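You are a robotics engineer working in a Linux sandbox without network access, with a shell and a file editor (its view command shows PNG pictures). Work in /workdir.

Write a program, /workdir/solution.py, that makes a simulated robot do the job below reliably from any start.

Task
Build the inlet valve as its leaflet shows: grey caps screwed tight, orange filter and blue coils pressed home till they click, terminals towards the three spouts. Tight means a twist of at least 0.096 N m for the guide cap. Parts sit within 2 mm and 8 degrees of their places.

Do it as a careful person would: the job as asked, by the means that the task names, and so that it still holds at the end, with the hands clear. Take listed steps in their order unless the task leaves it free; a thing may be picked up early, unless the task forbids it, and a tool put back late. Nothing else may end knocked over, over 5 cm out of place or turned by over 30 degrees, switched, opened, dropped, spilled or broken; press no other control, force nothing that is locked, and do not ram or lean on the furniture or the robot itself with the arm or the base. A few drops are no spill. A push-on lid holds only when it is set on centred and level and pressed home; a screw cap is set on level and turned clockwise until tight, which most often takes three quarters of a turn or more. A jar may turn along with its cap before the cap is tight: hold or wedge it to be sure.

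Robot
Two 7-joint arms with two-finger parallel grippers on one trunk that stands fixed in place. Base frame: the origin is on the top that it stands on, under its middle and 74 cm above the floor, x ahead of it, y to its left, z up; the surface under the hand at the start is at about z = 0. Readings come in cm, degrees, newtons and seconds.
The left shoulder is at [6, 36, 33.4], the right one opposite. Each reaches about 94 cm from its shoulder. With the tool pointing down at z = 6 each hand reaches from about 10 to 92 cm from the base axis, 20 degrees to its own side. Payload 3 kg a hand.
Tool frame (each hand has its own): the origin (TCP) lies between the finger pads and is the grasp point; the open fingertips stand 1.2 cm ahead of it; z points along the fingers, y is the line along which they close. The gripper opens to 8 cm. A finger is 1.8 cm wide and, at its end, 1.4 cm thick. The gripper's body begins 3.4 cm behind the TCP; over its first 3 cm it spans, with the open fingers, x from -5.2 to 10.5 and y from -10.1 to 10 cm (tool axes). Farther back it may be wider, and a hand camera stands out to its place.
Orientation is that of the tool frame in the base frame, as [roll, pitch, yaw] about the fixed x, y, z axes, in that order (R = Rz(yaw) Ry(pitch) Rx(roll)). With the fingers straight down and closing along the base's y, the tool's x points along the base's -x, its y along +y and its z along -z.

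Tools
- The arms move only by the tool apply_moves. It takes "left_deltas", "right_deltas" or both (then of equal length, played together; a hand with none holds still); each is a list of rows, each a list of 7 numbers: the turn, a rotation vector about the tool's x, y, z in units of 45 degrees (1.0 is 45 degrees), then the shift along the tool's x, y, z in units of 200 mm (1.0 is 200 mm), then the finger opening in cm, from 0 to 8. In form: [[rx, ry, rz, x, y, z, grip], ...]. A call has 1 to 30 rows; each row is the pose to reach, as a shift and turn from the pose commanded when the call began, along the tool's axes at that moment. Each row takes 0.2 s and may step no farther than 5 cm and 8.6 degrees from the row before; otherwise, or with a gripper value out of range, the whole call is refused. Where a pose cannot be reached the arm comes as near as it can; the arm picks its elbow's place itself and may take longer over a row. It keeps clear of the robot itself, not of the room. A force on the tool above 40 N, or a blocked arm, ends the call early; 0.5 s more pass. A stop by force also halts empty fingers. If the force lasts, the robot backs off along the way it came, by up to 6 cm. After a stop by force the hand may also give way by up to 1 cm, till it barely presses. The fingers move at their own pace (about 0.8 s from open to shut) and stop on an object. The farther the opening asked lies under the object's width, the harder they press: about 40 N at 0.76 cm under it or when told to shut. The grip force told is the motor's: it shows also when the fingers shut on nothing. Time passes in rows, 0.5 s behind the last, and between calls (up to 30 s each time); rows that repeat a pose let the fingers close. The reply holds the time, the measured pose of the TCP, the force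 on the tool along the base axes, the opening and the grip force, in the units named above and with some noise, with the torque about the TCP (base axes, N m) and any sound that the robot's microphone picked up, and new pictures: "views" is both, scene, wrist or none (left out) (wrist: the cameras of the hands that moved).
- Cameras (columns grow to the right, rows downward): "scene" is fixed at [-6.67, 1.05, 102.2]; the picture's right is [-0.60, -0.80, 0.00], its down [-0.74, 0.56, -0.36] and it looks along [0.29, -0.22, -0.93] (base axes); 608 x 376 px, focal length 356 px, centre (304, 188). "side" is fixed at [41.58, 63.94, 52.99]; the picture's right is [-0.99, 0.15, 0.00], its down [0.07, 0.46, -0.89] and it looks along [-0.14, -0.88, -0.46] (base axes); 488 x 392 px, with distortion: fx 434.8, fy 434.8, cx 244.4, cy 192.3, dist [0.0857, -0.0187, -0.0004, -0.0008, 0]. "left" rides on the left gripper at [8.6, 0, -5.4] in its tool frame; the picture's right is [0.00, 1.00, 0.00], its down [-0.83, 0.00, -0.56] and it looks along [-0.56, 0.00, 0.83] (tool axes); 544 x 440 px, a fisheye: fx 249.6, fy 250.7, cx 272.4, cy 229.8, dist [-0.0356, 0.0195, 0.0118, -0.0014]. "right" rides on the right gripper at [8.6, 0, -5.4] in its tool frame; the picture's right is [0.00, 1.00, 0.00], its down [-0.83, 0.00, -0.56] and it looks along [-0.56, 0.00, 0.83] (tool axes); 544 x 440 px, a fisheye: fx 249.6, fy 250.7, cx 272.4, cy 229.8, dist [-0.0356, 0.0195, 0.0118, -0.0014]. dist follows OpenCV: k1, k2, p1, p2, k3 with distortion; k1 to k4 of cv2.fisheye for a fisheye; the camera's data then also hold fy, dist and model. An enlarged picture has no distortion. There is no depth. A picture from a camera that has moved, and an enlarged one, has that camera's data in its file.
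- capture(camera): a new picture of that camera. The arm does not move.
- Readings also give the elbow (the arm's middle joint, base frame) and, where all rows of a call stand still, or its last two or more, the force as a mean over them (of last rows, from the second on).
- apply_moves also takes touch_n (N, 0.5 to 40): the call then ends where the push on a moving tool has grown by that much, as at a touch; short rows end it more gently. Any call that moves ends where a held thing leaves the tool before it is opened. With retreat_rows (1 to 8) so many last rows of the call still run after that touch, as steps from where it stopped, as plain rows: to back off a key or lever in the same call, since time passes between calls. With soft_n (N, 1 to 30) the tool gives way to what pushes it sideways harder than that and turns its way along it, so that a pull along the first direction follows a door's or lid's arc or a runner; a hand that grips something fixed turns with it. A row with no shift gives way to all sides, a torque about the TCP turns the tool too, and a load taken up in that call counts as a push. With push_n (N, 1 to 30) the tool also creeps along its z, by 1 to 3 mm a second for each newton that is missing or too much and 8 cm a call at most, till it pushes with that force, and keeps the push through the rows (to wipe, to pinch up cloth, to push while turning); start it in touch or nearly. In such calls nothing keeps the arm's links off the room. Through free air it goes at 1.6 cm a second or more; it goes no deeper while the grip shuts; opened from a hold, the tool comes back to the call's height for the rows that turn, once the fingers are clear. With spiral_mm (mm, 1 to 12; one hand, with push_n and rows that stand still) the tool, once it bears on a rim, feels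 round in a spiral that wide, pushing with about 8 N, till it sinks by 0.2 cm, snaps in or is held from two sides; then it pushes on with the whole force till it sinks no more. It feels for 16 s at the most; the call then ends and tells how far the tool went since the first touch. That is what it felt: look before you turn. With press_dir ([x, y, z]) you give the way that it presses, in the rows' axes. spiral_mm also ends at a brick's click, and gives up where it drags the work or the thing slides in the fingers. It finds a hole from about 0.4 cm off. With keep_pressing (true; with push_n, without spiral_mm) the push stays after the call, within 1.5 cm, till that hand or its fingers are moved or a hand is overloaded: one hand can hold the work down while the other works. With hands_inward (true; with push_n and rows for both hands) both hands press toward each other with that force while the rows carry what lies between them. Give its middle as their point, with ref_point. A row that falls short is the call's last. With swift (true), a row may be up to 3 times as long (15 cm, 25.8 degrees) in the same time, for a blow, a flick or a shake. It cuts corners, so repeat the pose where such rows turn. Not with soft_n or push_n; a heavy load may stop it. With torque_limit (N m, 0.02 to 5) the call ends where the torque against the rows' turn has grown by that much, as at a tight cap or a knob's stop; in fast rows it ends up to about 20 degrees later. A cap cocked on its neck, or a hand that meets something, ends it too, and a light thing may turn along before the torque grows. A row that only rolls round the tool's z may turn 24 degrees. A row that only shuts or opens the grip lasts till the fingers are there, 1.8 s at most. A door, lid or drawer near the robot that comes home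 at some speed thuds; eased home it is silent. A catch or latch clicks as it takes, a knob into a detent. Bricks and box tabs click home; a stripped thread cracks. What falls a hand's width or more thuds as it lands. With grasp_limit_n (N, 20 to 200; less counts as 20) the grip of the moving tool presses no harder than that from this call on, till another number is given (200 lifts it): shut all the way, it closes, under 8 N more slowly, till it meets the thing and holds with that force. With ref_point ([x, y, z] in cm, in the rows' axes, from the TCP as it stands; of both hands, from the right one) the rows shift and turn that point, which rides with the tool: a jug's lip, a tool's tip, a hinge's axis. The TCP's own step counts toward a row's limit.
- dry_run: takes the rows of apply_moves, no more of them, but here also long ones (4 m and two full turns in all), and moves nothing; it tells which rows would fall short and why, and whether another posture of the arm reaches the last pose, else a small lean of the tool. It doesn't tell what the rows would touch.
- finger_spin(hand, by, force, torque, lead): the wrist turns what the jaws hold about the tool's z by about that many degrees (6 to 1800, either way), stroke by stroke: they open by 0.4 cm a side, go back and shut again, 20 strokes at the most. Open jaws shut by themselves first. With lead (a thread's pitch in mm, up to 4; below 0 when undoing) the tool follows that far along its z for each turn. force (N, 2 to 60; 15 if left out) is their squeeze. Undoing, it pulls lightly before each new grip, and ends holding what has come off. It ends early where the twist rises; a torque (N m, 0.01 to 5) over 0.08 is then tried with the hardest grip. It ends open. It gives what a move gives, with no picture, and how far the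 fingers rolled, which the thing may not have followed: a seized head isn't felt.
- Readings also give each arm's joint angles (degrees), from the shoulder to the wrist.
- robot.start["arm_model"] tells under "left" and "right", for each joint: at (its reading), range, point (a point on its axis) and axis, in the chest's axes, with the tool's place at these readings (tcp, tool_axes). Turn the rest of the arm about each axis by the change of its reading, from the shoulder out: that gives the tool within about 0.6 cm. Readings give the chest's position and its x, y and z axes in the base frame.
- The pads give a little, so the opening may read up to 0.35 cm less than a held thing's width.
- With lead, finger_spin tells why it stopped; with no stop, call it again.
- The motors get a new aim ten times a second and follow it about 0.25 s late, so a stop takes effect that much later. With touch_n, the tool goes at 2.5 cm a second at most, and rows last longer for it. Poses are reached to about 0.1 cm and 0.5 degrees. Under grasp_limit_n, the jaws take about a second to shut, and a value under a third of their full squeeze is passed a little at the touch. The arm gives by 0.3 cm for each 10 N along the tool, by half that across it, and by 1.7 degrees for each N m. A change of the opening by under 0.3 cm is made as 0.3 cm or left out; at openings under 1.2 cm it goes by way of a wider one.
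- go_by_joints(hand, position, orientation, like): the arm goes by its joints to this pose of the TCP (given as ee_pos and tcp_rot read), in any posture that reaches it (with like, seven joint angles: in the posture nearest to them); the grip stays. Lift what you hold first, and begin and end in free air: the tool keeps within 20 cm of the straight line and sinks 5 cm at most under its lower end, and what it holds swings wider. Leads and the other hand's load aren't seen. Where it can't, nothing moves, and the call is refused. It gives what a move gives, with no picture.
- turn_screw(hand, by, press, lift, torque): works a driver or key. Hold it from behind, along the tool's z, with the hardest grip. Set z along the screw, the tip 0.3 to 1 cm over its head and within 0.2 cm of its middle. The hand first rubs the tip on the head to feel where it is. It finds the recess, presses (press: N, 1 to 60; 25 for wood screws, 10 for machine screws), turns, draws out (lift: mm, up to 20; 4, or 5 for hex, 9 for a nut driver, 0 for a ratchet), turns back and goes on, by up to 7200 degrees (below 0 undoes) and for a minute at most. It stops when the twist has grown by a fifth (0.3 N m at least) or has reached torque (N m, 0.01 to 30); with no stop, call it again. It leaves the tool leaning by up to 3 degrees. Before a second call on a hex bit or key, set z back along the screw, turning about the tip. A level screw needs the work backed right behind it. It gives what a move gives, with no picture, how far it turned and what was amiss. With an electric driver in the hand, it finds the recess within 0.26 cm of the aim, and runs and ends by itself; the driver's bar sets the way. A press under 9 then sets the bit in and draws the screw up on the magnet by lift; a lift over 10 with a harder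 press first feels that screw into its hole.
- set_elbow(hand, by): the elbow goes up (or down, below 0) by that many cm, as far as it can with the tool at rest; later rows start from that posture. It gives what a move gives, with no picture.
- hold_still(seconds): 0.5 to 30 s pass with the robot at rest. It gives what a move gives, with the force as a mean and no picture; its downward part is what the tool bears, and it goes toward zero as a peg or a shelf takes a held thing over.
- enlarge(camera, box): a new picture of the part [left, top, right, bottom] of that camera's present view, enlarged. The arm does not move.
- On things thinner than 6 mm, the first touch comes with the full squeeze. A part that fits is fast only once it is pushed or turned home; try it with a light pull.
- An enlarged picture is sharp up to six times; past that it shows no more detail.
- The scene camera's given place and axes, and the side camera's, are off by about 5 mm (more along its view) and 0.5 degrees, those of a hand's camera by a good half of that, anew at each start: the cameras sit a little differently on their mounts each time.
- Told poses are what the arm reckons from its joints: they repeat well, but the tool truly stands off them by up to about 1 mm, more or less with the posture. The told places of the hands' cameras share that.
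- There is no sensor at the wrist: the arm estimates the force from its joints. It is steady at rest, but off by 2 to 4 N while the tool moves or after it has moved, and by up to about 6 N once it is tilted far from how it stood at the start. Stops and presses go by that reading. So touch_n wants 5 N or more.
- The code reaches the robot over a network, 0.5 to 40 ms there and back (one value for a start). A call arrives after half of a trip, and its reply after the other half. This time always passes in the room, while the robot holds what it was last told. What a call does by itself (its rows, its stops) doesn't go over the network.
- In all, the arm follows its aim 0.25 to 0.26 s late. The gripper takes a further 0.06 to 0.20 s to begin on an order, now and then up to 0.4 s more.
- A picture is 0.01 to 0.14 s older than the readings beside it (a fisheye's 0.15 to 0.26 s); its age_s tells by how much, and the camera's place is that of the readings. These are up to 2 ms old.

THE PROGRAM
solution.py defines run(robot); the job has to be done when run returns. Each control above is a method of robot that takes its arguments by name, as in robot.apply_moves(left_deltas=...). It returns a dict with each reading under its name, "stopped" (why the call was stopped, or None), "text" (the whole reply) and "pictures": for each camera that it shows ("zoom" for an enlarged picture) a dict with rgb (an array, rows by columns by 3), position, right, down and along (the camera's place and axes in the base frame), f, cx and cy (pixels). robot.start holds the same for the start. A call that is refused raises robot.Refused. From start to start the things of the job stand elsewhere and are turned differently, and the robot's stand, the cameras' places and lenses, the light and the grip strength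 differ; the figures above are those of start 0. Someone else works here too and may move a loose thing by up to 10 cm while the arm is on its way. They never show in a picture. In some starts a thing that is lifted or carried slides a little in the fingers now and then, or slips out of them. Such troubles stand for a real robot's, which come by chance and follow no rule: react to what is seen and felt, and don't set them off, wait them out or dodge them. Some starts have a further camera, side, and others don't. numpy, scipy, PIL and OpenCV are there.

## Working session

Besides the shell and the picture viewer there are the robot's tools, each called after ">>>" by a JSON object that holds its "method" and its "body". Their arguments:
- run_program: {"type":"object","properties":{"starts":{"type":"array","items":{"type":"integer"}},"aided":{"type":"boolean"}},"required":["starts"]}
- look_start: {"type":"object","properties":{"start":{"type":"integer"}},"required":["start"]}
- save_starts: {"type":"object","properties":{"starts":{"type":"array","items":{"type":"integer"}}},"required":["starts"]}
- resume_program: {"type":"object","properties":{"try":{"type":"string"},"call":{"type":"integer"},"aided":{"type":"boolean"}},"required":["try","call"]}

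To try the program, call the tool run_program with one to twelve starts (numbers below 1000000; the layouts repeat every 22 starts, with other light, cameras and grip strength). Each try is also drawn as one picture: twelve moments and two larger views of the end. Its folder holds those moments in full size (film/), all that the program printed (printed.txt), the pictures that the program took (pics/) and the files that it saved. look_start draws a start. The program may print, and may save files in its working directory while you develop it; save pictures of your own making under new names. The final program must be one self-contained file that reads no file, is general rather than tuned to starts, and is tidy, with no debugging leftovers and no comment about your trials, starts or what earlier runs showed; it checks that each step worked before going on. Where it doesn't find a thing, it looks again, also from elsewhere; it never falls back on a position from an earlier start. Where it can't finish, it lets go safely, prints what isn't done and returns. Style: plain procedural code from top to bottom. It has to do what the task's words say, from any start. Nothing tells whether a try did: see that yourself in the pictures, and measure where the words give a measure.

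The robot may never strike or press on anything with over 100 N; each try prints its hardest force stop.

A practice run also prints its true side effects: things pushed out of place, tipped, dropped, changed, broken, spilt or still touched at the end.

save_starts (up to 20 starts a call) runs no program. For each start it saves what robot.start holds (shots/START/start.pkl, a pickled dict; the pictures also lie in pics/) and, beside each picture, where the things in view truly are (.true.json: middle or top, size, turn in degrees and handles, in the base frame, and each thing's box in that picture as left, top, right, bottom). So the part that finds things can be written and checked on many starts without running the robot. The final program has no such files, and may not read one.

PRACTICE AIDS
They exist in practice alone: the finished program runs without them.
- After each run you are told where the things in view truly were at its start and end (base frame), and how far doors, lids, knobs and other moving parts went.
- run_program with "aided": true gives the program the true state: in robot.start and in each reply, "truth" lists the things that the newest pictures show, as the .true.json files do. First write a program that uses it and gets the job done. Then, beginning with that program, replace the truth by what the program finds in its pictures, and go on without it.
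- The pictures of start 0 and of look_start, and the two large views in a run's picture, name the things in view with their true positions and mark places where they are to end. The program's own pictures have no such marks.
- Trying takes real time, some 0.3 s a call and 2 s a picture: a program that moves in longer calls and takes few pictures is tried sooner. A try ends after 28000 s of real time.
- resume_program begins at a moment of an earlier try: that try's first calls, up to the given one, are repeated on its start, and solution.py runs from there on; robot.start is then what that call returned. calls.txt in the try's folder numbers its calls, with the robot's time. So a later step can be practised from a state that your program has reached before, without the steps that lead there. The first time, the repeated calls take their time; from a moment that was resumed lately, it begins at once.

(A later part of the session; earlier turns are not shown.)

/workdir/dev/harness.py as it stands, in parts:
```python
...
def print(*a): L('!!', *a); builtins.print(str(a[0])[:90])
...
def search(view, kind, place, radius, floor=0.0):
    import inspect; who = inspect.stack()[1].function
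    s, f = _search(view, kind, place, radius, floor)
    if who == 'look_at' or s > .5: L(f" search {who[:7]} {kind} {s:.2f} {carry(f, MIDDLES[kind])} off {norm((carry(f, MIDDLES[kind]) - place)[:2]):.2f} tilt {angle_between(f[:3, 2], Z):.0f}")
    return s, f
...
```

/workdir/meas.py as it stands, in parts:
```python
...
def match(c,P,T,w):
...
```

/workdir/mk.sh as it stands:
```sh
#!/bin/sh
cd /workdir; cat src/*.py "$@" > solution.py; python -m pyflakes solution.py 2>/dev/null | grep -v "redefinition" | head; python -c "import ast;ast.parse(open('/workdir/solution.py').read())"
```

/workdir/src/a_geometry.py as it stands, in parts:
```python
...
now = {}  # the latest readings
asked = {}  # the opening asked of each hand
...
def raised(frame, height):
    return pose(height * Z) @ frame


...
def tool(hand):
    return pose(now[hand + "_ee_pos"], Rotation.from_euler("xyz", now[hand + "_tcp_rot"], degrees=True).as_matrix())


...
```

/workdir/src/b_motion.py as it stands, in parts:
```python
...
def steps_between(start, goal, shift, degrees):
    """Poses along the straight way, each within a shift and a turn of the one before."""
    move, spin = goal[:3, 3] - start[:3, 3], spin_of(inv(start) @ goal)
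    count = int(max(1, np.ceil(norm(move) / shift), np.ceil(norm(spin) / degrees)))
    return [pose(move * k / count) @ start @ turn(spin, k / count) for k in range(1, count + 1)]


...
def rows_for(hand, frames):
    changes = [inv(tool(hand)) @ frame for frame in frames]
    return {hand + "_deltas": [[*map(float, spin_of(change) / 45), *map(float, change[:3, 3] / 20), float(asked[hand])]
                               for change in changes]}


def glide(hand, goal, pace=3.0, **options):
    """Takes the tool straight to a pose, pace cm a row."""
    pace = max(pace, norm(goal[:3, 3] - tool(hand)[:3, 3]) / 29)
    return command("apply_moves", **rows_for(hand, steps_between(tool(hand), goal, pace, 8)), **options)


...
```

```bash
cd /workdir && cut -c1-260 runs/020_start4/log.txt | sed -n 1,150p
```

```text
  #1 1s ap l n2  [55.13 -9.72 38.01] q[39 21  5 83 -2 76 44] F[0.4, 0.4, -0.8] op 8.01 0.1
  #2 2s ap r n1  [ 32.23 -36.26  37.99] q[  4 -57  -3 157  -3  79   2] F[-2.2, -1.2, 0.0] op 8.01 0.1
  #3 4s go r dq 0  [ 39.22 -40.76  54.91] q[-21 -33  20 118 -16 103 -21] F[-0.8, 0.6, 0.0] op 8.01 0.0
  #4 5s go r dq 0  [ 48.97 -36.02  65.69] q[  0 -25   0 100   0  90   0] F[-0.3, 1.3, -3.7] op 8.01 0.1
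  #5 7s go l dq 4  [38.02 10.01 32.71] q[-13  -7  42 124  20  92  23] F[0.9, 2.2, 0.0] op 8.01 0.0
  #10 10s go l dq 1  [ 33.05 -13.99  32.66] q[20 19 37 99 17 85 53] F[0.7, 1.3, 0.1] op 8.01 0.1
  #15 14s go l dq 0  [48.87 36.02 65.7 ] q[  0 -25   0 100   0  90   0] F[-0.2, 0.3, -0.1] op 8.01 0.1
  #16 15s go r dq 0  [ 38.02 -38.04  32.74] q[ -1 -17  -1 135  -2  96  -2] F[-1.2, 1.8, -1.5] op 8.01 0.1
  #21 18s go r dq 1  [ 33.09 -43.03  32.67] q[ 12 -26 -20 143 -11  97  -2] F[1.3, 2.6, -0.6] op 8.01 0.1
 search find valve 0.55 [  2.77 -40.42   2.17] off 7.83 tilt 0
 search find valve 0.72 [ 32.15 -23.55   2.17] off 3.55 tilt 0
 search find valve 0.56 [40.05 22.97  2.17] off 6.47 tilt 0
 search find valve 0.51 [ 57.41 -27.95   2.17] off 7.72 tilt 0
 search find valve 0.51 [ 0.59 35.27  2.17] off 3.44 tilt 0
 search find valve 0.55 [  2.16 -39.19   2.17] off 6.11 tilt 0
 search find valve 0.79 [ 32.3  -23.45   2.17] off 3.09 tilt 0
 search find valve 0.58 [40.66 29.16  2.17] off 2.33 tilt 0
 search find valve 0.60 [ 58.99 -12.77   2.17] off 3.30 tilt 0
 search find valve 0.54 [61.56 -6.43  2.17] off 8.46 tilt 0
 search find valve 0.58 [ 1.42 35.88  2.17] off 5.85 tilt 0
 search find valve 0.81 [ 31.94 -23.07   2.17] off 4.17 tilt 0
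 search find valve 0.57 [39.67 25.93  2.17] off 5.05 tilt 0
 search find valve 0.60 [ 56.35 -33.69   2.17] off 4.02 tilt 0
 search find valve 0.50 [-0.93 34.01  2.17] off 5.18 tilt 0
 search find valve 0.75 [ 31.88 -23.14   2.17] off 4.49 tilt 0
 search find valve 0.53 [39.72 24.75  2.17] off 2.42 tilt 0
 search find valve 0.52 [ 59.   -37.44   2.17] off 9.37 tilt 0
 fit[0] find valve share 0.69 at [ 31.99 -23.09   2.17] tilt 0.0 moved [ 0.04 -0.02  0.  ] [0.02 0.01 0.24] 
 search find rack 0.66 [26.55 11.6   0.5 ] off 0.85 tilt 0
 search find rack 0.96 [29.29 -1.17  0.5 ] off 1.75 tilt 0
 search find rack 0.79 [38.94 47.21  0.5 ] off 4.04 tilt 0
 search find rack 0.64 [52.41 21.61  0.5 ] off 2.00 tilt 0
 search find rack 0.76 [25.57 12.64  0.5 ] off 2.64 tilt 0
 search find rack 0.92 [29.21 -0.67  0.5 ] off 2.60 tilt 0
 search find rack 0.68 [39.44 47.8   0.5 ] off 3.93 tilt 0
 search find rack 0.50 [52.19 23.59  0.5 ] off 2.92 tilt 0
 search find rack 0.71 [25.09 13.38  0.5 ] off 1.99 tilt 0
 search find rack 0.85 [28.83 -0.44  0.5 ] off 0.63 tilt 0
 search find rack 0.67 [51.11 22.61  0.5 ] off 5.04 tilt 0
 search find rack 0.63 [55.84 18.43  0.5 ] off 1.22 tilt 0
 search find rack 0.72 [25.3  13.23  0.5 ] off 1.70 tilt 0
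 search find rack 0.86 [29.06 -0.05  0.5 ] off 0.93 tilt 0
 search find rack 0.62 [51.26 22.48  0.5 ] off 3.33 tilt 0
 search find rack 0.67 [51.18 22.24  0.5 ] off 5.40 tilt 0
 search find rack 0.60 [55.59 18.22  0.5 ] off 2.79 tilt 0
 fit[1] find rack share 0.91 at [29.28 -1.12  0.5 ] tilt 0.0 moved [-0.01  0.05  0.  ] [-0.    0.    0.21] 
  #26 33s go r dq 1  [ 51.69 -32.13  47.31] q[-22 -11  38 110 -26  97 -59] F[0.3, 2.0, 0.9] op 8.01 0.0
  #27 36s go r dq 2  [ 54.42 -38.66  33.73] q[ -85    4   90  116  -20   84 -120] F[-2.7, 1.6, 1.0] op 8.01 0.1
  #28 38s go r dq 9  [ 53.95 -45.    40.  ] q[-140   19  134  122  -14   72 -180] F[0.9, 1.5, -1.0] op 8.01 0.0
  #31 41s go r dq 8  [ 54.   -17.91  40.04] q[-102   15  127  118  -12   72 -150] F[0.6, 1.7, -0.7] op 8.01 0.1
  #34 45s go r dq 6  [53.98 11.99 39.99] q[-108  -27  144   77   16   81 -143] F[-1.0, 2.1, -1.8] op 8.01 0.1
  #37 52s go r dq 0  [ 48.98 -36.03  65.76] q[  0 -25   0 100   0  90   0] F[-0.1, 1.0, -0.3] op 8.01 0.1
  #38 54s go l dq 2  [34.03 30.01 40.01] q[ 49 -58 -26 150 -23  85 -54] F[0.0, 1.9, 0.6] op 8.01 0.1
  #41 59s go l dq 0  [ 30.55 -23.1   13.98] q[ 66  30   1 107   0  44  75] F[0.4, 1.7, 0.6] op 8.01 0.2
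  #44 64s go l dq 1  [ 30.61 -23.07  13.97] q[ 67  30   0 107   0  44 -45] F[0.3, -0.5, -0.8] op 8.01 0.0
  #47 68s go l dq 0  [ 30.54 -23.12  13.95] q[  66   30    2  107   -1   43 -165] F[1.9, 0.4, -0.3] op 8.01 0.1
  #50 71s go l dq 2  [ 30.56 -23.08  13.97] q[  64   30    4  107   -3   43 -111] F[0.2, 0.4, -1.0] op 8.01 0.0
  #51 72s ap l n3  [ 23.59 -23.1   14.01] q[  68   26    6  113   -4   41 -104] F[0.5, 0.4, -0.9] op 8.01 0.0
 fit[2] calibrate valve share 0.80 at [ 32.37 -23.43   2.17] tilt 0.2 moved [ 0.38 -0.34  0.  ] [ 0.12  0.06 -0.2 ] 
  #54 78s go l dq 5  [53.59  0.96 42.27] q[ 38   0  -2 106  -2  66 -52] F[0.5, 0.0, -0.3] op 8.01 0.0
  #55 80s go l dq 0  [48.87 35.99 65.71] q[  0 -25   0 100   0  90   0] F[0.2, 0.3, 0.6] op 8.01 0.0
  #56 82s go r dq 1  [54.7  -1.83 63.33] q[-17 -21  56 112 -73  52 -87] F[-1.4, 2.6, -1.7] op 8.01 0.0
  #57 84s go r dq 1  [56.12 -4.87 30.52] q[ -60  -17   89  130 -114   12 -126] F[1.2, -0.4, -2.4] op 8.01 0.0
  #58 86s go r dq 3  [ 30.93 -23.43  12.01] q[ -99  -14  118  148 -153  -28 -167] F[1.3, 1.7, -0.2] op 8.01 0.1
  #61 90s go r dq 5  [ 31.   -23.37  11.98] q[ -97  -15  116  148 -151  -28  -49] F[0.2, -0.1, -0.1] op 8.01 0.1
  #64 95s go r dq 8  [ 30.91 -23.43  12.01] q[ -95  -15  113  149 -149  -29   68] F[-0.6, 2.6, -1.0] op 8.01 0.1
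  #67 97s go r dq 7  [ 30.94 -23.44  12.01] q[ -96  -15  114  149 -149  -29   51] F[0.8, 1.1, -1.3] op 8.01 0.0
  #68 98s ap r n3  [ 27.48 -17.35  11.96] q[ -82  -17  113  148 -148  -29   64] F[1.3, -0.8, 0.7] op 8.01 0.1
 fit[3] calibrate valve share 0.75 at [ 32.34 -23.38   2.17] tilt 0.2 moved [-0.03  0.05 -0.  ] [0.02 0.   0.06] 
 fit[4] take_stock rack share 0.96 at [29.34 -0.88  0.5 ] tilt 0.0 moved [0.07 0.24 0.  ] [-0.    0.   -0.14] 
 search find coil 0.51 [32.73 11.71  2.1 ] off 0.54 tilt 90
 search find coil 0.51 [32.73 11.71  2.1 ] off 0.54 tilt 90
 search find coil 0.85 [ 43.35 -25.31   1.4 ] off 1.87 tilt 0
 search find coil 0.91 [ 43.26 -25.33   1.4 ] off 1.19 tilt 0
 search find coil 0.86 [ 22.44 -38.77   1.4 ] off 0.77 tilt 0
 search find coil 0.85 [ 22.47 -38.81   1.4 ] off 1.70 tilt 0
 search find coil 0.83 [ 39.12 -50.5    1.4 ] off 1.73 tilt 0
 search find coil 0.87 [ 39.15 -50.45   1.4 ] off 0.99 tilt 0
 search find coil 0.74 [ 42.78 -24.17   1.4 ] off 1.00 tilt 0
 search find coil 0.87 [ 43.26 -25.38   1.4 ] off 0.58 tilt 0
 search find coil 0.86 [ 22.42 -38.77   1.4 ] off 0.48 tilt 0
 search find coil 0.71 [ 22.89 -37.45   1.4 ] off 0.66 tilt 0
 search find coil 0.82 [ 39.12 -50.54   1.4 ] off 1.81 tilt 0
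 search find coil 0.88 [ 39.12 -50.48   1.4 ] off 1.12 tilt 0
 fit[5] find coil share 0.82 at [ 43.31 -25.4    1.4 ] tilt 0.0 moved [ 0.05 -0.06  0.  ] [-0.   -0.01  1.25] 
 fit[6] find coil share 0.74 at [ 39.18 -50.49   1.4 ] tilt 0.0 moved [ 0.06 -0.01  0.  ] [-0.01 -0.    0.02] 
 fit[7] find coil share 0.74 at [ 22.42 -38.75   1.4 ] tilt 0.0 moved [0.01 0.02 0.  ] [ 0.    0.01 -4.11] 
 search find filter 0.51 [29.   11.6   1.17] off 1.20 tilt 79
 search find filter 0.61 [28.04 15.04  1.17] off 0.98 tilt 79
 search find filter 0.58 [28.68 20.    1.17] off 1.21 tilt 79
 search find filter 0.99 [44.12  6.24  1.4 ] off 0.65 tilt 0
 fit[8] find filter share 0.94 at [44.09  6.23  1.4 ] tilt 0.0 moved [-0.03 -0.02  0.  ] [-0.   -0.   -6.28] 
 search find cap 0.59 [21.57 12.13  1.31] off 1.47 tilt 110
 search find cap 0.54 [23.78 12.42  1.67] off 0.60 tilt 95
 search find cap 0.56 [26.56 24.59  1.31] off 2.13 tilt 110
 search find cap 0.53 [32.39 12.36  1.67] off 1.18 tilt 95
 search find cap 0.52 [48.2   2.4   2.33] off 0.00 tilt 0
 search find cap 0.52 [62.22 20.49  1.31] off 1.74 tilt 110
 search find cap 0.56 [ 0.45 -2.57  1.67] off 1.23 tilt 95
 search find cap 0.50 [ 2.01 -1.35  1.31] off 2.08 tilt 110
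 search find cap 0.52 [ 16.2  -11.39   2.33] off 0.21 tilt 0
 search find cap 0.83 [ 21.26 -28.63   1.31] off 1.23 tilt 110
 search find cap 0.51 [ 32.62 -18.6    1.31] off 2.40 tilt 110
 search find cap 0.70 [ 40.95 -13.56   1.31] off 1.20 tilt 110
 search find cap 0.79 [ 21.38 -28.75   1.31] off 1.39 tilt 110
 search find cap 0.71 [ 22.3  -51.53   1.31] off 1.28 tilt 110
 search find cap 0.58 [ 30.89 -28.59   2.33] off 1.81 tilt 0
 search find cap 0.56 [ 33.51 -40.59   2.33] off 0.24 tilt 0
 search find cap 0.56 [ 33.4  -40.69   2.33] off 0.11 tilt 0
 search find cap 0.57 [ 37.48 -24.29   1.67] off 1.29 tilt 95
 search find cap 0.50 [ 54.76 -33.36   1.67] off 1.36 tilt 95
 search find cap 0.51 [  5.69 -57.6    1.31] off 1.60 tilt 110
 search find cap 0.51 [ 13.58 -57.5    1.31] off 1.72 tilt 110
 search find cap 0.71 [ 21.49 -28.65   1.31] off 1.44 tilt 110
 search find cap 0.71 [ 22.2  -51.42   1.31] off 1.38 tilt 110
 search find cap 0.53 [ 28.68 -57.49   1.31] off 2.13 tilt 110
 search find cap 0.55 [ 31.   -28.57   2.33] off 1.83 tilt 0
 search find cap 0.56 [ 33.94 -40.8    2.33] off 0.54 tilt 0
 search find cap 0.50 [ 55.2  -57.39   1.31] off 2.55 tilt 110
 fit[9] find cap share 0.59 at [ 21.26 -28.68   1.31] tilt 110.5 moved [ 0.01 -0.05 -0.  ] [ 0.    0.01 -2.46] 
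 fit[10] find cap share 0.65 at [ 22.19 -51.48   1.31] tilt 110.5 moved [-0.01 -0.07 -0.  ] [ 0.01 -0.   -4.  ] 
 fit[11] find cap share 0.66 at [ 40.99 -13.53   1.31] tilt 110.5 moved [ 0.03  0.02 -0.  ] [ 0.01  0.02 -0.51] 
 search find diaphragm 0.56 [19.72 11.02  0.83] off 0.92 tilt 121
 search find diaphragm 0.52 [21.39 17.78  0.83] off 0.82 tilt 121
 search find diaphragm 0.51 [21.65 18.69  0.83] off 0.82 tilt 121
 search find diaphragm 0.59 [22.41 25.23  0.83] off 1.10 tilt 121
 search find diaphragm 0.57 [22.63 25.79  0.83] off 1.10 tilt 121
 search find diaphragm 0.95 [48.82  2.15  0.65] off 0.69 tilt 0
 search find diaphragm 0.95 [ 15.62 -11.27   0.65] off 0.58 tilt 0
 search find diaphragm 0.78 [48.82  2.15  0.65] off 1.20 tilt 0
 search find diaphragm 0.78 [48.85  2.18  0.65] off 0.87 tilt 0
 search find diaphragm 0.50 [ 27.95 -24.18   0.83] off 1.12 tilt 121
 search find diaphragm 0.97 [ 33.44 -40.69   0.65] off 0.67 tilt 0
 search find diaphragm 0.97 [ 33.4  -40.73   0.65] off 0.73 tilt 0
 search find diaphragm 0.97 [ 33.44 -40.76   0.65] off 0.62 tilt 0
 search find diaphragm 0.97 [ 33.4  -40.73   0.65] off 0.73 tilt 0
 search find diaphragm 0.97 [ 33.44 -40.69   0.65] off 0.68 tilt 0
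 search find diaphragm 0.98 [ 33.47 -40.66   0.65] off 0.66 tilt 0
 fit[12] find diaphragm share 0.95 at [ 33.43 -40.68   0.65] tilt 0.0 moved [-0.05 -0.02 -0.  ] [0.   0.   0.09] 
 fit[13] find diaphragm share 0.87 at [48.81  2.16  0.65] tilt 0.0 moved [-0.01  0.01  0.  ] [-0. -0. -0.] 
 fit[14] find diaphragm share 0.93 at [ 15.66 -11.29   0.65] tilt 0.0 moved [ 0.04 -0.02 -0.  ] [0.   0.   0.04] 
BUILDER ['left', 'right'] {'left': (array([ 0.13, -0.08,  0.58]), array([-0.13, -0.23,  0.06])), 'right': (array([-0.37,  0.12,  0.07]), array([0.01, 0.05, 0.26]))} -60.0 73.0 15 real 166
TAKE coil right at [ 43.31 -25.4    1.4 ] hold 1 skew 0 lean -0 fits False cost 9.1 open 4.9 way 2 h14 #70 real 190
  #71 130s ap r n1  [ 27.44 -17.35  11.96] q[ -82  -16  113  148 -148  -29   64] F[0.7, -0.5, 1.1] op 4.9 0.0
  #72 134s go r dq 2  [49.94  4.21 26.79] q[  4   6  37 131 -79  21  15] F[0.4, -1.4, -0.3] op 4.9 0.1
  #73 137s go r dq 3  [43.09  0.96 17.96] q[ 90  27 -39 113 -13  70 -32] F[-2.0, 0.7, 0.7] op 4.9 0.0
  #74 139s go r dq 2  [ 43.14 -24.95  14.01] q[117  39 -92 154  60  46 -46] F[-0.4, 2.3, -0.8] op 4.9 0.0
 search look_at coil 0.93 [ 43.41 -25.36   1.4 ] off 0.10 tilt 0
 fit[15] look_at coil share 0.87 at [ 43.4  -25.39   1.4 ] tilt 0.0 moved [-0.01 -0.03  0.  ] [-0.01 -0.01  1.44] TRUE [43.4, -25.5, 1.4] tilt 0 yaw 21.0
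  #77 142s ap r n1  [ 43.15 -24.94  14.  ] q[117  39 -92 154  60  46 -46] F[-0.3, 2.4, -0.8] op 4.9 0.1
```

```bash
cd /workdir && sed -i "s/if who == 'look_at' or s > .5: L/if who == 'look_at' or s > .6: L/" dev/harness.py && cat > lg.sh <<'EOF'
#!/bin/sh
# lg.sh run start from to : log lines between call numbers, without the survey's searches
awk -v a=$3 -v b=$4 '{ if (match($0, /^  #[0-9]+/)) n = substr($0, 4, RLENGTH - 3) + 0; if (n >= a && n <= b && $0 !~ /^ search find/) print }' /workdir/runs/$1_start$2/log.txt | sed -E 's/ +/ /g; s/\[ /[/g; s/ \]/]/g' | cut -c1-${5:-230}
EOF
cat > ev.sh <<'EOF'
#!/bin/sh
# ev.sh run start : events only
grep -E "^(TAKE|PUT|INSERT|!!|BUILDER|END| LEFT| fit\[[0-9]+\] (look|seen|sits|chec))|REFUSED|Traceback|Error" /workdir/runs/$1_start$2/log.txt | sed -E 's/ +/ /g; s/\[ /[/g; s/ \]/]/g' | cut -c1-${3:-200}
EOF
chmod +x lg.sh ev.sh; ./ev.sh 020 4 | head -75
```

```text
BUILDER ['left', 'right'] {'left': (array([0.13, -0.08, 0.58]), array([-0.13, -0.23, 0.06])), 'right': (array([-0.37, 0.12, 0.07]), array([0.01, 0.05, 0.26]))} -60.0 73.0 15 real 166
TAKE coil right at [43.31 -25.4 1.4] hold 1 skew 0 lean -0 fits False cost 9.1 open 4.9 way 2 h14 #70 real 190
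 fit[15] look_at coil share 0.87 at [43.4 -25.39 1.4] tilt 0.0 moved [-0.01 -0.03 0.] [-0.01 -0.01 1.44] TRUE [43.4, -25.5, 1.4] tilt 0 yaw 21.0
PUT coil at [43. -4. 0.] lean -0 tilt 0 cost 3.4 goal z 3.16 #83
 fit[16] look_at_held coil share 0.00 at [42.98 -4.02 3.38] tilt 0.1 moved [-0. -0. 0.] [0. -0. -0.] TRUE [43.0, -4.0, 3.4] tilt 0 yaw 120.0
TAKE filter left at [44.09 6.23 1.4] hold 1 skew 0 lean -0 fits True cost 3.1 open 3.1 way 2 h14 #94 real 262
 fit[17] look_at filter share 0.88 at [44.17 6.15 1.4] tilt 0.0 moved [0.01 0. -0.] [0.01 -0. 2.14] TRUE [44.2, 6.1, 1.4] tilt 0 yaw -8.0
INSERT ('filter', 5.6, 0.0) #107
 fit[18] seen_shift valve share 0.81 at [32.38 -23.46 2.18] tilt 0.2 moved [0.04 -0.08 0.] [0. 0.01 -0.02] 
 fit[19] look_at_held filter share 0.00 at [36.52 -23.51 7.02] tilt 0.3 moved [0. -0. 0.] [0. -0. 0.] TRUE [36.4, -23.5, 7.0] tilt 0 yaw -89.0
 LEFT filter [0.23 -0.1 0.]
 fit[20] sits_right filter share 0.88 at [36.67 -23.44 4.34] tilt 0.4 moved [0.11 0.02 -0.16] [-0.19 0.36 -0.53] TRUE [36.6, -23.5, 4.5] tilt 0 yaw -90.0
TAKE diaphragm left at [48.81 2.16 0.65] hold 0 skew 0 lean -0 fits True cost 1.7 open 2.8 way 2 h14 #124 real 325
 fit[21] look_at diaphragm share 0.89 at [48.93 2.05 0.65] tilt 0.0 moved [0.02 0.02 0.] [-0.01 -0.01 0.01] TRUE [48.9, 2.0, 0.7] tilt 0 yaw -12.0
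INSERT ('diaphragm', 0.0, 0.0) #134
 fit[22] seen_shift valve share 0.75 at [32.38 -23.44 2.16] tilt 0.2 moved [0.04 -0.06 -0.01] [-0.01 -0.02 -0.03] 
 fit[23] look_at_held diaphragm share 0.00 at [30.96 -23.49 5.5] tilt 0.4 moved [-0. 0. -0.] [0. 0. -0.] TRUE [31.0, -23.5, 5.6] tilt 1 yaw -11.0
 LEFT diaphragm [-0.02 0.02 -0.06]
 fit[24] sits_right diaphragm share 0.91 at [30.97 -23.42 3.89] tilt 3.3 moved [-0. 0.02 0.1] [-2.84 -2.05 0.29] TRUE [31.0, -23.5, 3.8] tilt 0 yaw -12.0
TAKE diaphragm left at [15.66 -11.29 0.65] hold 0 skew 0 lean -0 fits True cost 2.3 open 2.8 way 2 h14 #148 real 370
 fit[25] look_at diaphragm share 0.92 at [15.8 -11.39 0.65] tilt 0.0 moved [0.02 0. -0.] [0. 0.01 0.02] TRUE [15.8, -11.5, 0.7] tilt 0 yaw -115.0
INSERT ('diaphragm', 0.0, 5.2) #158
 fit[26] seen_shift valve share 0.69 at [32.37 -23.43 2.16] tilt 0.2 moved [0.03 -0.05 -0.01] [-0.01 -0.02 -0.01] 
 fit[27] look_at_held diaphragm share 0.00 at [31.04 -18.23 5.48] tilt 0.6 moved [-0. 0. 0.] [0. -0. 0.] TRUE [31.0, -18.2, 5.5] tilt 1 yaw -114.0
 LEFT diaphragm [0. -0.02 -0.03]
 fit[28] sits_right diaphragm share 0.90 at [30.97 -18.23 3.88] tilt 3.8 moved [0.01 0. 0.07] [-2.46 -3.11 0.3] TRUE [31.0, -18.2, 3.8] tilt 0 yaw -114.0
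TAKE diaphragm left at [33.43 -40.68 0.65] hold 0 skew 0 lean 10 fits False cost 3.5 open 2.8 way 2 h14 #172 real 409
 fit[29] look_at diaphragm share 0.90 at [33.56 -40.88 0.65] tilt 0.0 moved [0.03 -0.01 0.] [-0. -0. -0.01] TRUE [33.5, -40.9, 0.7] tilt 0 yaw -89.0
PUT diaphragm at [19. -10. 0.] lean 10 tilt 0 cost 4.4 goal z 1.92 #182
 fit[30] look_at_held diaphragm share 0.00 at [19.01 -9.98 2.64] tilt 0.1 moved [0. 0. 0.] [-0. -0. -0.] TRUE [19.0, -9.9, 2.7] tilt 1 yaw -28.0
TAKE diaphragm left at [18.91 -10.08 0.65] hold 0 skew 0 lean -0 fits True cost 1.6 open 2.8 way 2 h14 #193 real 447
 fit[31] look_at diaphragm share 0.92 at [18.92 -9.95 0.65] tilt 0.0 moved [0.01 0. -0.] [-0. 0. 0.02] TRUE [19.0, -10.0, 0.7] tilt 0 yaw -28.0
INSERT ('diaphragm', 0.0, -5.2) #203
 fit[32] seen_shift valve share 0.70 at [32.38 -23.42 2.18] tilt 0.2 moved [0.04 -0.04 0.] [-0. -0.02 -0.01] 
 fit[33] look_at_held diaphragm share 0.00 at [30.9 -28.66 5.45] tilt 0.5 moved [-0. -0. -0.] [0. -0. -0.] TRUE [30.9, -28.6, 5.4] tilt 1 yaw 2.0
 LEFT diaphragm [-0.04 -0.01 0.13]
 fit[34] sits_right diaphragm share 0.92 at [30.93 -28.6 3.9] tilt 3.1 moved [-0.05 0.02 0.1] [-1.2 -2.94 0.38] TRUE [31.0, -28.6, 3.8] tilt 0 yaw -1.0
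TAKE plunger left at [29.34 -0.88 1.9] hold 0 skew 0 lean -0 fits True cost 1.5 open 2.3 way 2 h14 #217 real 486
 fit[35] look_at plunger share 0.91 at [29.39 -0.98 1.9] tilt 0.0 moved [-0.04 0.04 -0.] [0. 0. 0.09] TRUE [29.5, -1.0, 1.9] tilt 0 yaw 90.0
INSERT ('plunger', 0.0, 0.0) #227
 fit[36] seen_shift diaphragm share 0.85 at [30.95 -23.43 3.85] tilt 0.2 moved [0.03 -0.04 0.05] [-0.01 -0. -0.] TRUE [31.0, -23.5, 3.8] tilt 0 yaw -12.0
 fit[37] look_at_held plunger share 0.00 at [31.01 -23.5 7.33] tilt 0.1 moved [-0. 0. -0.] [-0. -0. 0.] TRUE [31.0, -23.5, 7.3] tilt 0 yaw 0.0
 LEFT plunger [0.06 -0.03 -0.1]
 fit[38] sits_right plunger share 0.75 at [30.97 -23.41 5.26] tilt 1.3 moved [0.02 0.03 0.] [0.47 1.03 0.02] TRUE [31.0, -23.4, 5.2] tilt 0 yaw 0.0
TAKE plunger left at [33.54 -0.88 1.9] hold 0 skew 0 lean -0 fits True cost 0.9 open 2.3 way 2 h14 #241 real 529
 fit[39] look_at plunger share 0.90 at [33.63 -0.97 1.9] tilt 0.0 moved [-0.04 -0.02 -0.] [0. 0.01 0.03] TRUE [33.7, -1.0, 1.9] tilt 0 yaw 90.0
INSERT ('plunger', 0.0, 5.2) #251
 fit[40] seen_shift diaphragm share 0.78 at [30.93 -18.21 3.81] tilt 0.2 moved [0.01 -0.03 -0.01] [-0. -0.01 -0.] TRUE [31.0, -18.2, 3.8] tilt 0 yaw -114.0
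 fit[41] look_at_held plunger share 0.00 at [30.94 -18.15 7.27] tilt 0.5 moved [0. 0. 0.] [0. 0. -0.] TRUE [31.0, -18.1, 7.3] tilt 0 yaw 91.0
 LEFT plunger [0.04 0.02 -0.03]
 fit[42] sits_right plunger share 0.82 at [30.89 -18.2 5.24] tilt 0.4 moved [-0.03 0.02 0.03] [0.13 0.15 0.01] TRUE [31.0, -18.2, 5.2] tilt 0 yaw 91.0
TAKE plunger left at [25.14 -0.89 1.9] hold 0 skew 0 lean -0 fits True cost 1.5 open 2.3 way 2 h14 #265 real 574
 fit[43] look_at plunger share 0.85 at [25.27 -0.9 1.9] tilt 0.0 moved [-0.03 0.03 -0.] [0.01 -0. 0.04] TRUE [25.3, -1.0, 1.9] tilt 0 yaw 90.0
INSERT ('plunger', 0.0, -5.2) #277
 fit[44] seen_shift diaphragm share 0.79 at [31.01 -28.6 3.78] tilt 0.2 moved [0.07 -0.01 -0.01] [-0. -0. -0.] TRUE [31.0, -28.6, 3.8] tilt 0 yaw -1.0
 fit[45] look_at_held plunger share 0.00 at [30.98 -28.67 7.2] tilt 0.1 moved [0. 0. 0.] [-0. 0. 0.] TRUE [31.1, -28.7, 7.2] tilt 0 yaw 90.0
 LEFT plunger [0.02 -0.03 -0.04]
 fit[46] sits_right plunger share 0.82 at [31.02 -28.59 5.22] tilt 0.7 moved [0.01 0.02 0.04] [0.32 0.4 -0.] TRUE [31.1, -28.7, 5.2] tilt 0 yaw 91.0
TAKE cap left at [21.26 -28.68 1.31] hold 0 skew 0 lean -0 fits False cost 11.0 open 2.8 way 3 h14 #291 real 626
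 fit[47] look_at cap share 0.57 at [21.3 -28.65 1.23] tilt 110.6 moved [-0.09 0. -0.09] [-0.21 0.22 -2.02] TRUE [21.4, -28.8, 1.3] tilt 111 yaw -32.0
!! the fingers did not close on the cap
TAKE cap left at [21.3 -28.65 1.23] hold 0 skew 0 lean -0 fits False cost 9.4 open 2.8 way 3 h14 #303 real 646
 fit[48] look_at cap share 0.52 at [21.31 -28.69 1.27] tilt 110.9 moved [-0.08 0.01 -0.05] [0.02 0.49 -1.87] TRUE [21.4, -28.8, 1.3] tilt 111 yaw -32.0
!! the fingers did not close on the cap
TAKE cap left at [21.31 -28.69 1.27] hold 0 skew 0 lean -0 fits False cost 9.4 open 2.8 way 3 h14 #315 real 661
 fit[49] look_at cap share 0.60 at [21.26 -28.66 1.19] tilt 110.3 moved [-0.05 0.04 -0.13] [-0.33 0.02 -2.08] TRUE [21.4, -28.8, 1.3] tilt 111 yaw -32.0
!! the fingers did not close on the cap
TAKE cap left at [21.26 -28.66 1.19] hold 0 skew 0 lean -0 fits False cost 9.4 open 2.8 way 3 h14 #327 real 678
 fit[50] look_at cap share 0.60 at [21.24 -28.62 1.17] tilt 110.3 moved [-0.1 0.09 -0.14] [-0.37 0.01 -2.13] TRUE [21.4, -28.8, 1.3] tilt 111 yaw -32.0
!! the fingers did not close on the cap
TAKE cap left at [21.24 -28.62 1.17] hold 0 skew 0 lean -0 fits False cost 9.5 open 2.8 way 3 h14 #339 real 694
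 fit[51] look_at cap share 0.61 at [21.26 -28.64 1.21] tilt 110.2 moved [-0.07 0.04 -0.11] [-0.41 -0.06 -2.05] TRUE [21.4, -28.8, 1.3] tilt 111 yaw -32.0
!! the fingers did not close on the cap
TAKE cap left at [21.26 -28.64 1.21] hold 0 skew 0 lean -0 fits False cost 9.4 open 2.8 way 3 h14 #351 real 709
 fit[52] look_at cap share 0.61 at [21.26 -28.63 1.18] tilt 110.2 moved [-0.09 0.07 -0.13] [-0.38 -0.06 -2.11] TRUE [21.4, -28.8, 1.3] tilt 111 yaw -32.0
```

```bash
cd /workdir && ./lg.sh 020 4 292 303; echo; ./lg.sh 020 4 100 124; ls runs/020_start4/pics | sed -n 20,40p
```

```text
 #292 448s ap l n1 [31.06 -28.55 13.92] q[33 49 46 91 -40 58 76] F[-0.2, 1.4, -1.3] op 2.8 0.0
 #293 453s go l dq 0 [30.23 -25.62 14.01] q[16 60 66 97 -60 66 -112] F[-0.4, 1.5, 0.7] op 2.8 0.1
 #294 454s ap l n3 [22.02 -29.07 13.95] q[26 61 66 95 -60 67 -105] F[0.2, 1.8, -0.7] op 2.8 0.1
 search look_at cap 0.76 [21.4 -28.66 1.31] off 0.14 tilt 110
 fit[47] look_at cap share 0.57 at [21.3 -28.65 1.23] tilt 110.6 moved [-0.09 0. -0.09] [-0.21 0.22 -2.02] TRUE [21.4, -28.8, 1.3] tilt 111 yaw -32.0
 #297 456s ap l n1 [22.01 -29.07 13.99] q[26 61 66 95 -60 67 -105] F[0.6, 2.0, -0.8] op 2.8 0.0
 #298 457s ap l n1 [22. -29.17 13.99] q[26 61 66 95 -60 67 -104] F[1.3, 2.2, 0.0] op 2.8 0.2
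 #299 459s ap l n10 {'touch_n': 8} [22.11 -29.14 11.75] q[26 63 65 94 -62 66 -104] F[0.3, 0.8, 0.2] op 2.8 0.0
 #300 459s ap l n11 {'touch_n': 8} [22.1 -29.14 11.77] q[26 63 65 94 -62 66 -104] F[0.3, 0.9, 0.2] op 2.8 0.0
 #301 461s ap l n1 {'grasp_limit_n': 200} [22.1 -29.14 11.76] q[26 63 65 94 -62 66 -104] F[0.3, 0.8, 0.2] op 0.0 28.6
 #302 462s ap l n1 [22.08 -29.14 11.79] q[26 63 65 94 -62 66 -104] F[-0.1, 0.1, 0.3] op 2.8 0.1
!! the fingers did not close on the cap
TAKE cap left at [21.3 -28.65 1.23] hold 0 skew 0 lean -0 fits False cost 9.4 open 2.8 way 3 h14 #303 real 646

 #101 183s ap l n1 [44.11 6.2 14.01] q[98 17 -58 140 26 34 103] F[0.8, 0.3, 0.4] op 3.08 0.1
 #102 184s ap l n1 [44.2 6.21 14.02] q[98 17 -58 140 25 34 102] F[0.7, 0.6, 0.8] op 3.08 0.0
 #103 187s ap l n9 {'touch_n': 8} [44.09 6.12 5.93] q[84 29 -40 137 43 27 90] F[-0.3, 1.0, -0.1] op 3.08 0.0
 #104 189s ap l n3 {'touch_n': 8} [44.13 6.19 2.96] q[80 33 -35 135 48 25 86] F[0.5, 0.9, -0.5] op 3.08 0.1
 #105 190s ap l n1 {'grasp_limit_n': 200} [44.13 6.19 2.97] q[80 33 -35 135 48 25 86] F[0.5, 1.0, -0.2] op 1.4 37.5
 #106 191s ap l n3 [44.16 6.16 4.9] q[83 30 -38 136 45 26 88] F[0.9, 0.8, 0.0] op 1.4 37.0
 #107 192s ap l n4 [44.1 6.15 14.08] q[98 17 -58 140 26 34 102] F[1.2, 0.0, -0.8] op 1.4 36.7
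INSERT ('filter', 5.6, 0.0) #107
 #108 194s go l dq 1 [43.39 -23.4 13.99] q[66 40 -9 90 7 51 54] F[-0.9, 1.0, 0.9] op 1.4 36.7
 fit[18] seen_shift valve share 0.81 at [32.38 -23.46 2.18] tilt 0.2 moved [0.04 -0.08 0.] [0. 0.01 -0.02] 
 #111 197s ap l n3 [36.62 -23.35 14.] q[70 34 -8 99 7 47 59] F[0.8, 0.0, -0.6] op 1.4 36.8
 #112 199s ap l n6 {'touch_n': 8} [36.57 -23.52 8.58] q[69 40 -7 99 7 42 58] F[-0.4, 1.0, 0.6] op 1.4 36.9
 fit[19] look_at_held filter share 0.00 at [36.52 -23.51 7.02] tilt 0.3 moved [0. -0. 0.] [0. -0. 0.] TRUE [36.4, -23.5, 7.0] tilt 0 yaw -89.0
 goal [36.61 -23.46 6.08]
 #115 201s ap l n1 {'touch_n': 8} [36.65 -23.43 7.95] q[70 40 -8 99 7 41 59] F[0.2, 0.7, -0.9] op 1.4 37.0
 #116 204s ap l n17 {'touch_n': 6} [36.7 -23.49 7.13] q[69 42 -7 98 7 41 58] F[1.2, 0.1, 0.7] op 1.4 37.2 stopped in row 10 (left hand): the force on the tool changed by as much as was asked; the commanded pose now lies on the row
 #117 210s ap l n3 {'push_n': 10, 'spiral_mm': 3} [36.81 -23.53 6.2] q[69 43 -7 97 7 41 58] F[-0.7, 0.9, 2.7] op 1.4 36.7 the left tool went since the first touch: [0.11, -0.04, 0.0] stopped in row 3 (left hand): it sank and bears
 #118 213s ap l n8 {'push_n': 20} [36.84 -23.56 6.08] q[68 43 -7 97 7 41 58] F[-5.8, 9.7, 21.4] op 1.4 36.8 heard: snap
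 LEFT filter [0.23 -0.1 0.]
 #119 214s ap l n3 [36.83 -23.54 6.07] q[68 43 -6 97 7 41 58] F[-2.3, 3.0, 7.1] op 1.4 36.6
 #120 216s ap l n1 [36.83 -23.54 6.06] q[68 43 -6 97 7 41 58] F[-0.5, -0.2, -0.2] op 2.1 0.1
 #121 216s ap l n2 [36.81 -23.57 7.77] q[69 41 -7 98 7 42 58] F[0.2, 0.8, -0.6] op 2.1 0.1
 #122 218s ap l n3 [36.77 -23.53 14.03] q[69 35 -7 98 6 48 59] F[-0.5, -0.7, -0.5] op 2.1 0.0
 fit[20] sits_right filter share 0.88 at [36.67 -23.44 4.34] tilt 0.4 moved [0.11 0.02 -0.16] [-0.19 0.36 -0.53] TRUE [36.6, -23.5, 4.5] tilt 0 yaw -90.0
TAKE diaphragm left at [48.81 2.16 0.65] hold 0 skew 0 lean -0 fits True cost 1.7 open 2.8 way 2 h14 #124 real 325
015_zoom.png
020_right.json
020_right.png
021_zoom.json
021_zoom.png
022_zoom.json
022_zoom.png
026_right.json
026_right.png
027_zoom.json
027_zoom.png
028_zoom.json
028_zoom.png
035_right.json
035_right.png
038_right.json
038_right.png
042_right.json
042_right.png
047_left.json
047_left.png
```

```bash
cd /workdir && sed -n 296,302p runs/020_start4/calls.txt | cut -c1-600; ls runs/020_start4; ls runs/020_start4/pics | sed -n 40,70p | tr '\n' ' '
```

```text
296 455.4 s enlarge
297 456.5 s apply_moves
298 457.2 s apply_moves
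299 458.7 s apply_moves
300 459.4 s apply_moves
301 460.6 s apply_moves
302 461.7 s apply_moves
calls.txt
film
film.png
fits.pkl
log.txt
pics
printed.txt
solution.py
stock.pkl
047_left.png 051_zoom.json 051_zoom.png 055_zoom.json 055_zoom.png 058_zoom.json 058_zoom.png 063_zoom.json 063_zoom.png 072_zoom.json 072_zoom.png 076_zoom.json 076_zoom.png 080_zoom.json 080_zoom.png 084_zoom.json 084_zoom.png 092_zoom.json 092_zoom.png 106_zoom.json 106_zoom.png 120_zoom.json 120_zoom.png 132_zoom.json 132_zoom.png 136_zoom.json 136_zoom.png 147_zoom.json 147_zoom.png 152_zoom.json 152_zoom.png 
```

View /workdir/runs/020_start4/film.png

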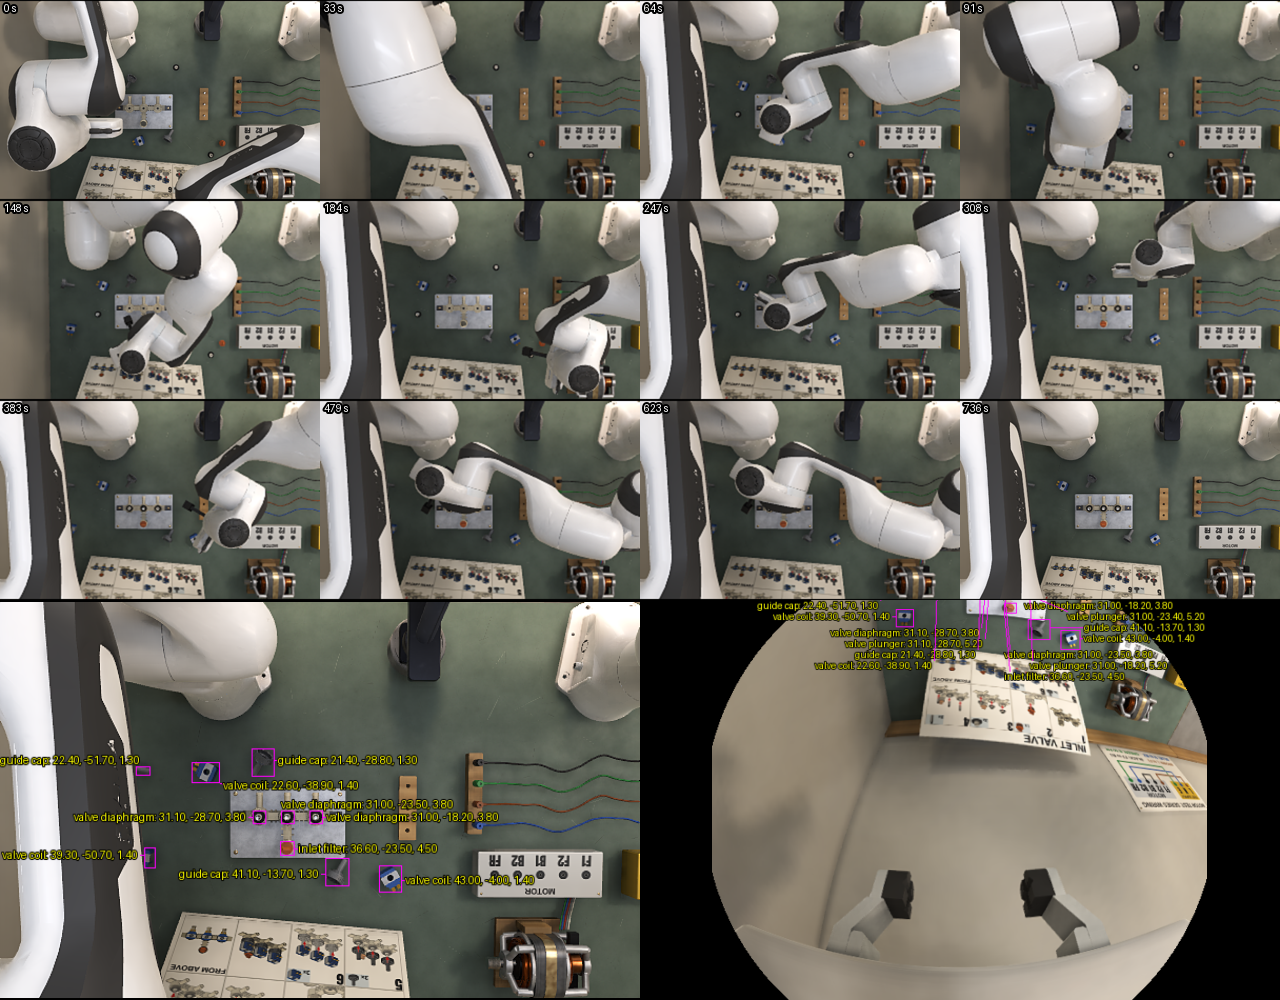

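```bash
cd /workdir && cat > dev/x1.py <<'EOF'

def run(r):
    global robot
    robot = r
    now.update(r.start, settled=True)
    asked['left'] = 2.8
    g = raised(tool('left'), -11)
    rep = r.dry_run(**rows_for('left', steps_between(tool('left'), g, 1, 8)))
    print(rep['text'])
    rep = glide('left', g, pace=1.0, touch_n=8)
    print(rep['text'])
EOF
./mk.sh dev/x1.py
```

```text
(no output)
```

>>> {"method": "resume_program", "body": {"try": "020_start4", "call": 298, "aided": true}}

```text
start 4: the program ran to its end; ended at 459 s after 2 calls; force stops 0; side effects: none; picture: runs/021_start4/film.png
truly, at the start (base frame, cm): valve diaphragm middle [33.5, -40.9, 0.7], turned -89.0 degrees; valve plunger middle [25.3, -1.0, 1.9], turned 90.0 degrees; valve diaphragm middle [15.8, -11.5, 0.7], turned -115.0 degrees; valve plunger middle [29.5, -1.0, 1.9], turned 90.0 degrees; valve diaphragm middle [48.9, 2.0, 0.7], turned -12.0 degrees; valve plunger middle [33.7, -1.0, 1.9], turned 90.0 degrees; guide cap middle [21.4, -28.8, 1.3], turned -32.0 degrees; valve coil middle [39.3, -50.7, 1.4], turned 80.0 degrees; guide cap middle [22.4, -51.7, 1.3], turned 78.0 degrees; valve coil middle [43.4, -25.5, 1.4], turned 21.0 degrees; guide cap middle [41.1, -13.7, 1.3], turned 148.0 degrees; valve coil middle [22.6, -38.9, 1.4], turned -25.0 degrees; inlet filter middle [44.2, 6.1, 1.4], turned -8.0 degrees; valve leaflet middle [60.8, -23.4, 13.3], turned -95.0 degrees; blue plug middle [32.4, 11.8, 3.1], turned 90.0 degrees; brown plug middle [28.6, 11.8, 3.1], turned 90.0 degrees
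truly, at the end (base frame, cm): valve diaphragm middle [31.1, -28.7, 3.8], turned 1.0 degrees; valve plunger middle [31.1, -28.7, 5.2], turned 91.0 degrees; valve diaphragm middle [31.0, -18.2, 3.8], turned -114.0 degrees; valve plunger middle [31.0, -23.4, 5.2], turned 0.0 degrees; valve diaphragm middle [31.0, -23.5, 3.8], turned -12.0 degrees; valve plunger middle [31.0, -18.2, 5.2], turned 91.0 degrees; guide cap middle [21.4, -28.8, 1.3], turned -32.0 degrees; valve coil middle [39.3, -50.7, 1.4], turned 80.0 degrees; guide cap middle [22.4, -51.7, 1.3], turned 78.0 degrees; valve coil middle [43.0, -4.0, 1.4], turned 120.0 degrees; guide cap middle [41.1, -13.7, 1.3], turned 148.0 degrees; valve coil middle [22.6, -38.9, 1.4], turned -25.0 degrees; inlet filter middle [36.6, -23.5, 4.5], turned -90.0 degrees; valve leaflet middle [60.8, -23.4, 13.3], turned -95.0 degrees; black plug middle [21.0, 11.8, 3.1], turned 90.0 degrees; green plug middle [24.8, 11.8, 3.1], turned 90.0 degrees
left hand would fall short: row 3, 4, 5, 6, 7, 8, 9, 10, 11 (row 3: the arm would meet the robot's body; short by 0.9 cm and 0.0 degrees; no clear posture reaches the last pose from here; it does with the tool turned by [-3.0, 15.0, 0.0] degrees about the base axes)
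time_s: 458.8
left_ee_pos: [22.07, -29.16, 11.81]
left_tcp_rot: [-179.9, -0.1, -32.2]
left_force: [0.5, 0.1, -0.1]
left_wrist_torque: [-0.15, -0.01, 0.06]
left_opening: 2.8
left_gripper_force: 0.1
left_joint angles: [26.1, 62.7, 65.0, 94.5, -62.2, 65.9, -103.8]
left_elbow: [29.39, 16.21, 44.79]
left hand out of reach, approached as far as the arm can: row 3 (row 3: the arm would meet the robot's body; short by 0.9 cm and 0.0 degrees)
right_ee_pos: [48.93, -35.95, 65.68]
right_tcp_rot: [180.0, 15.2, -179.9]
right_force: [0.0, 0.3, -0.6]
right_wrist_torque: [-0.09, -0.13, -0.14]
right_opening: 5.28
right_gripper_force: 0.1
right_joint angles: [0.1, -25.2, -0.1, 100.3, 0.0, 89.7, -0.1]
right_elbow: [-0.0, -36.01, 65.5]
left joints allow a turn about the tool's z of: [0.0, -110.0]
chest position: [-0.0, -0.02, 33.41]
chest axes: [[1.0, 0.0, 0.0], [0.0, 1.0, 0.0], [0.0, 0.0, 1.0]]
```

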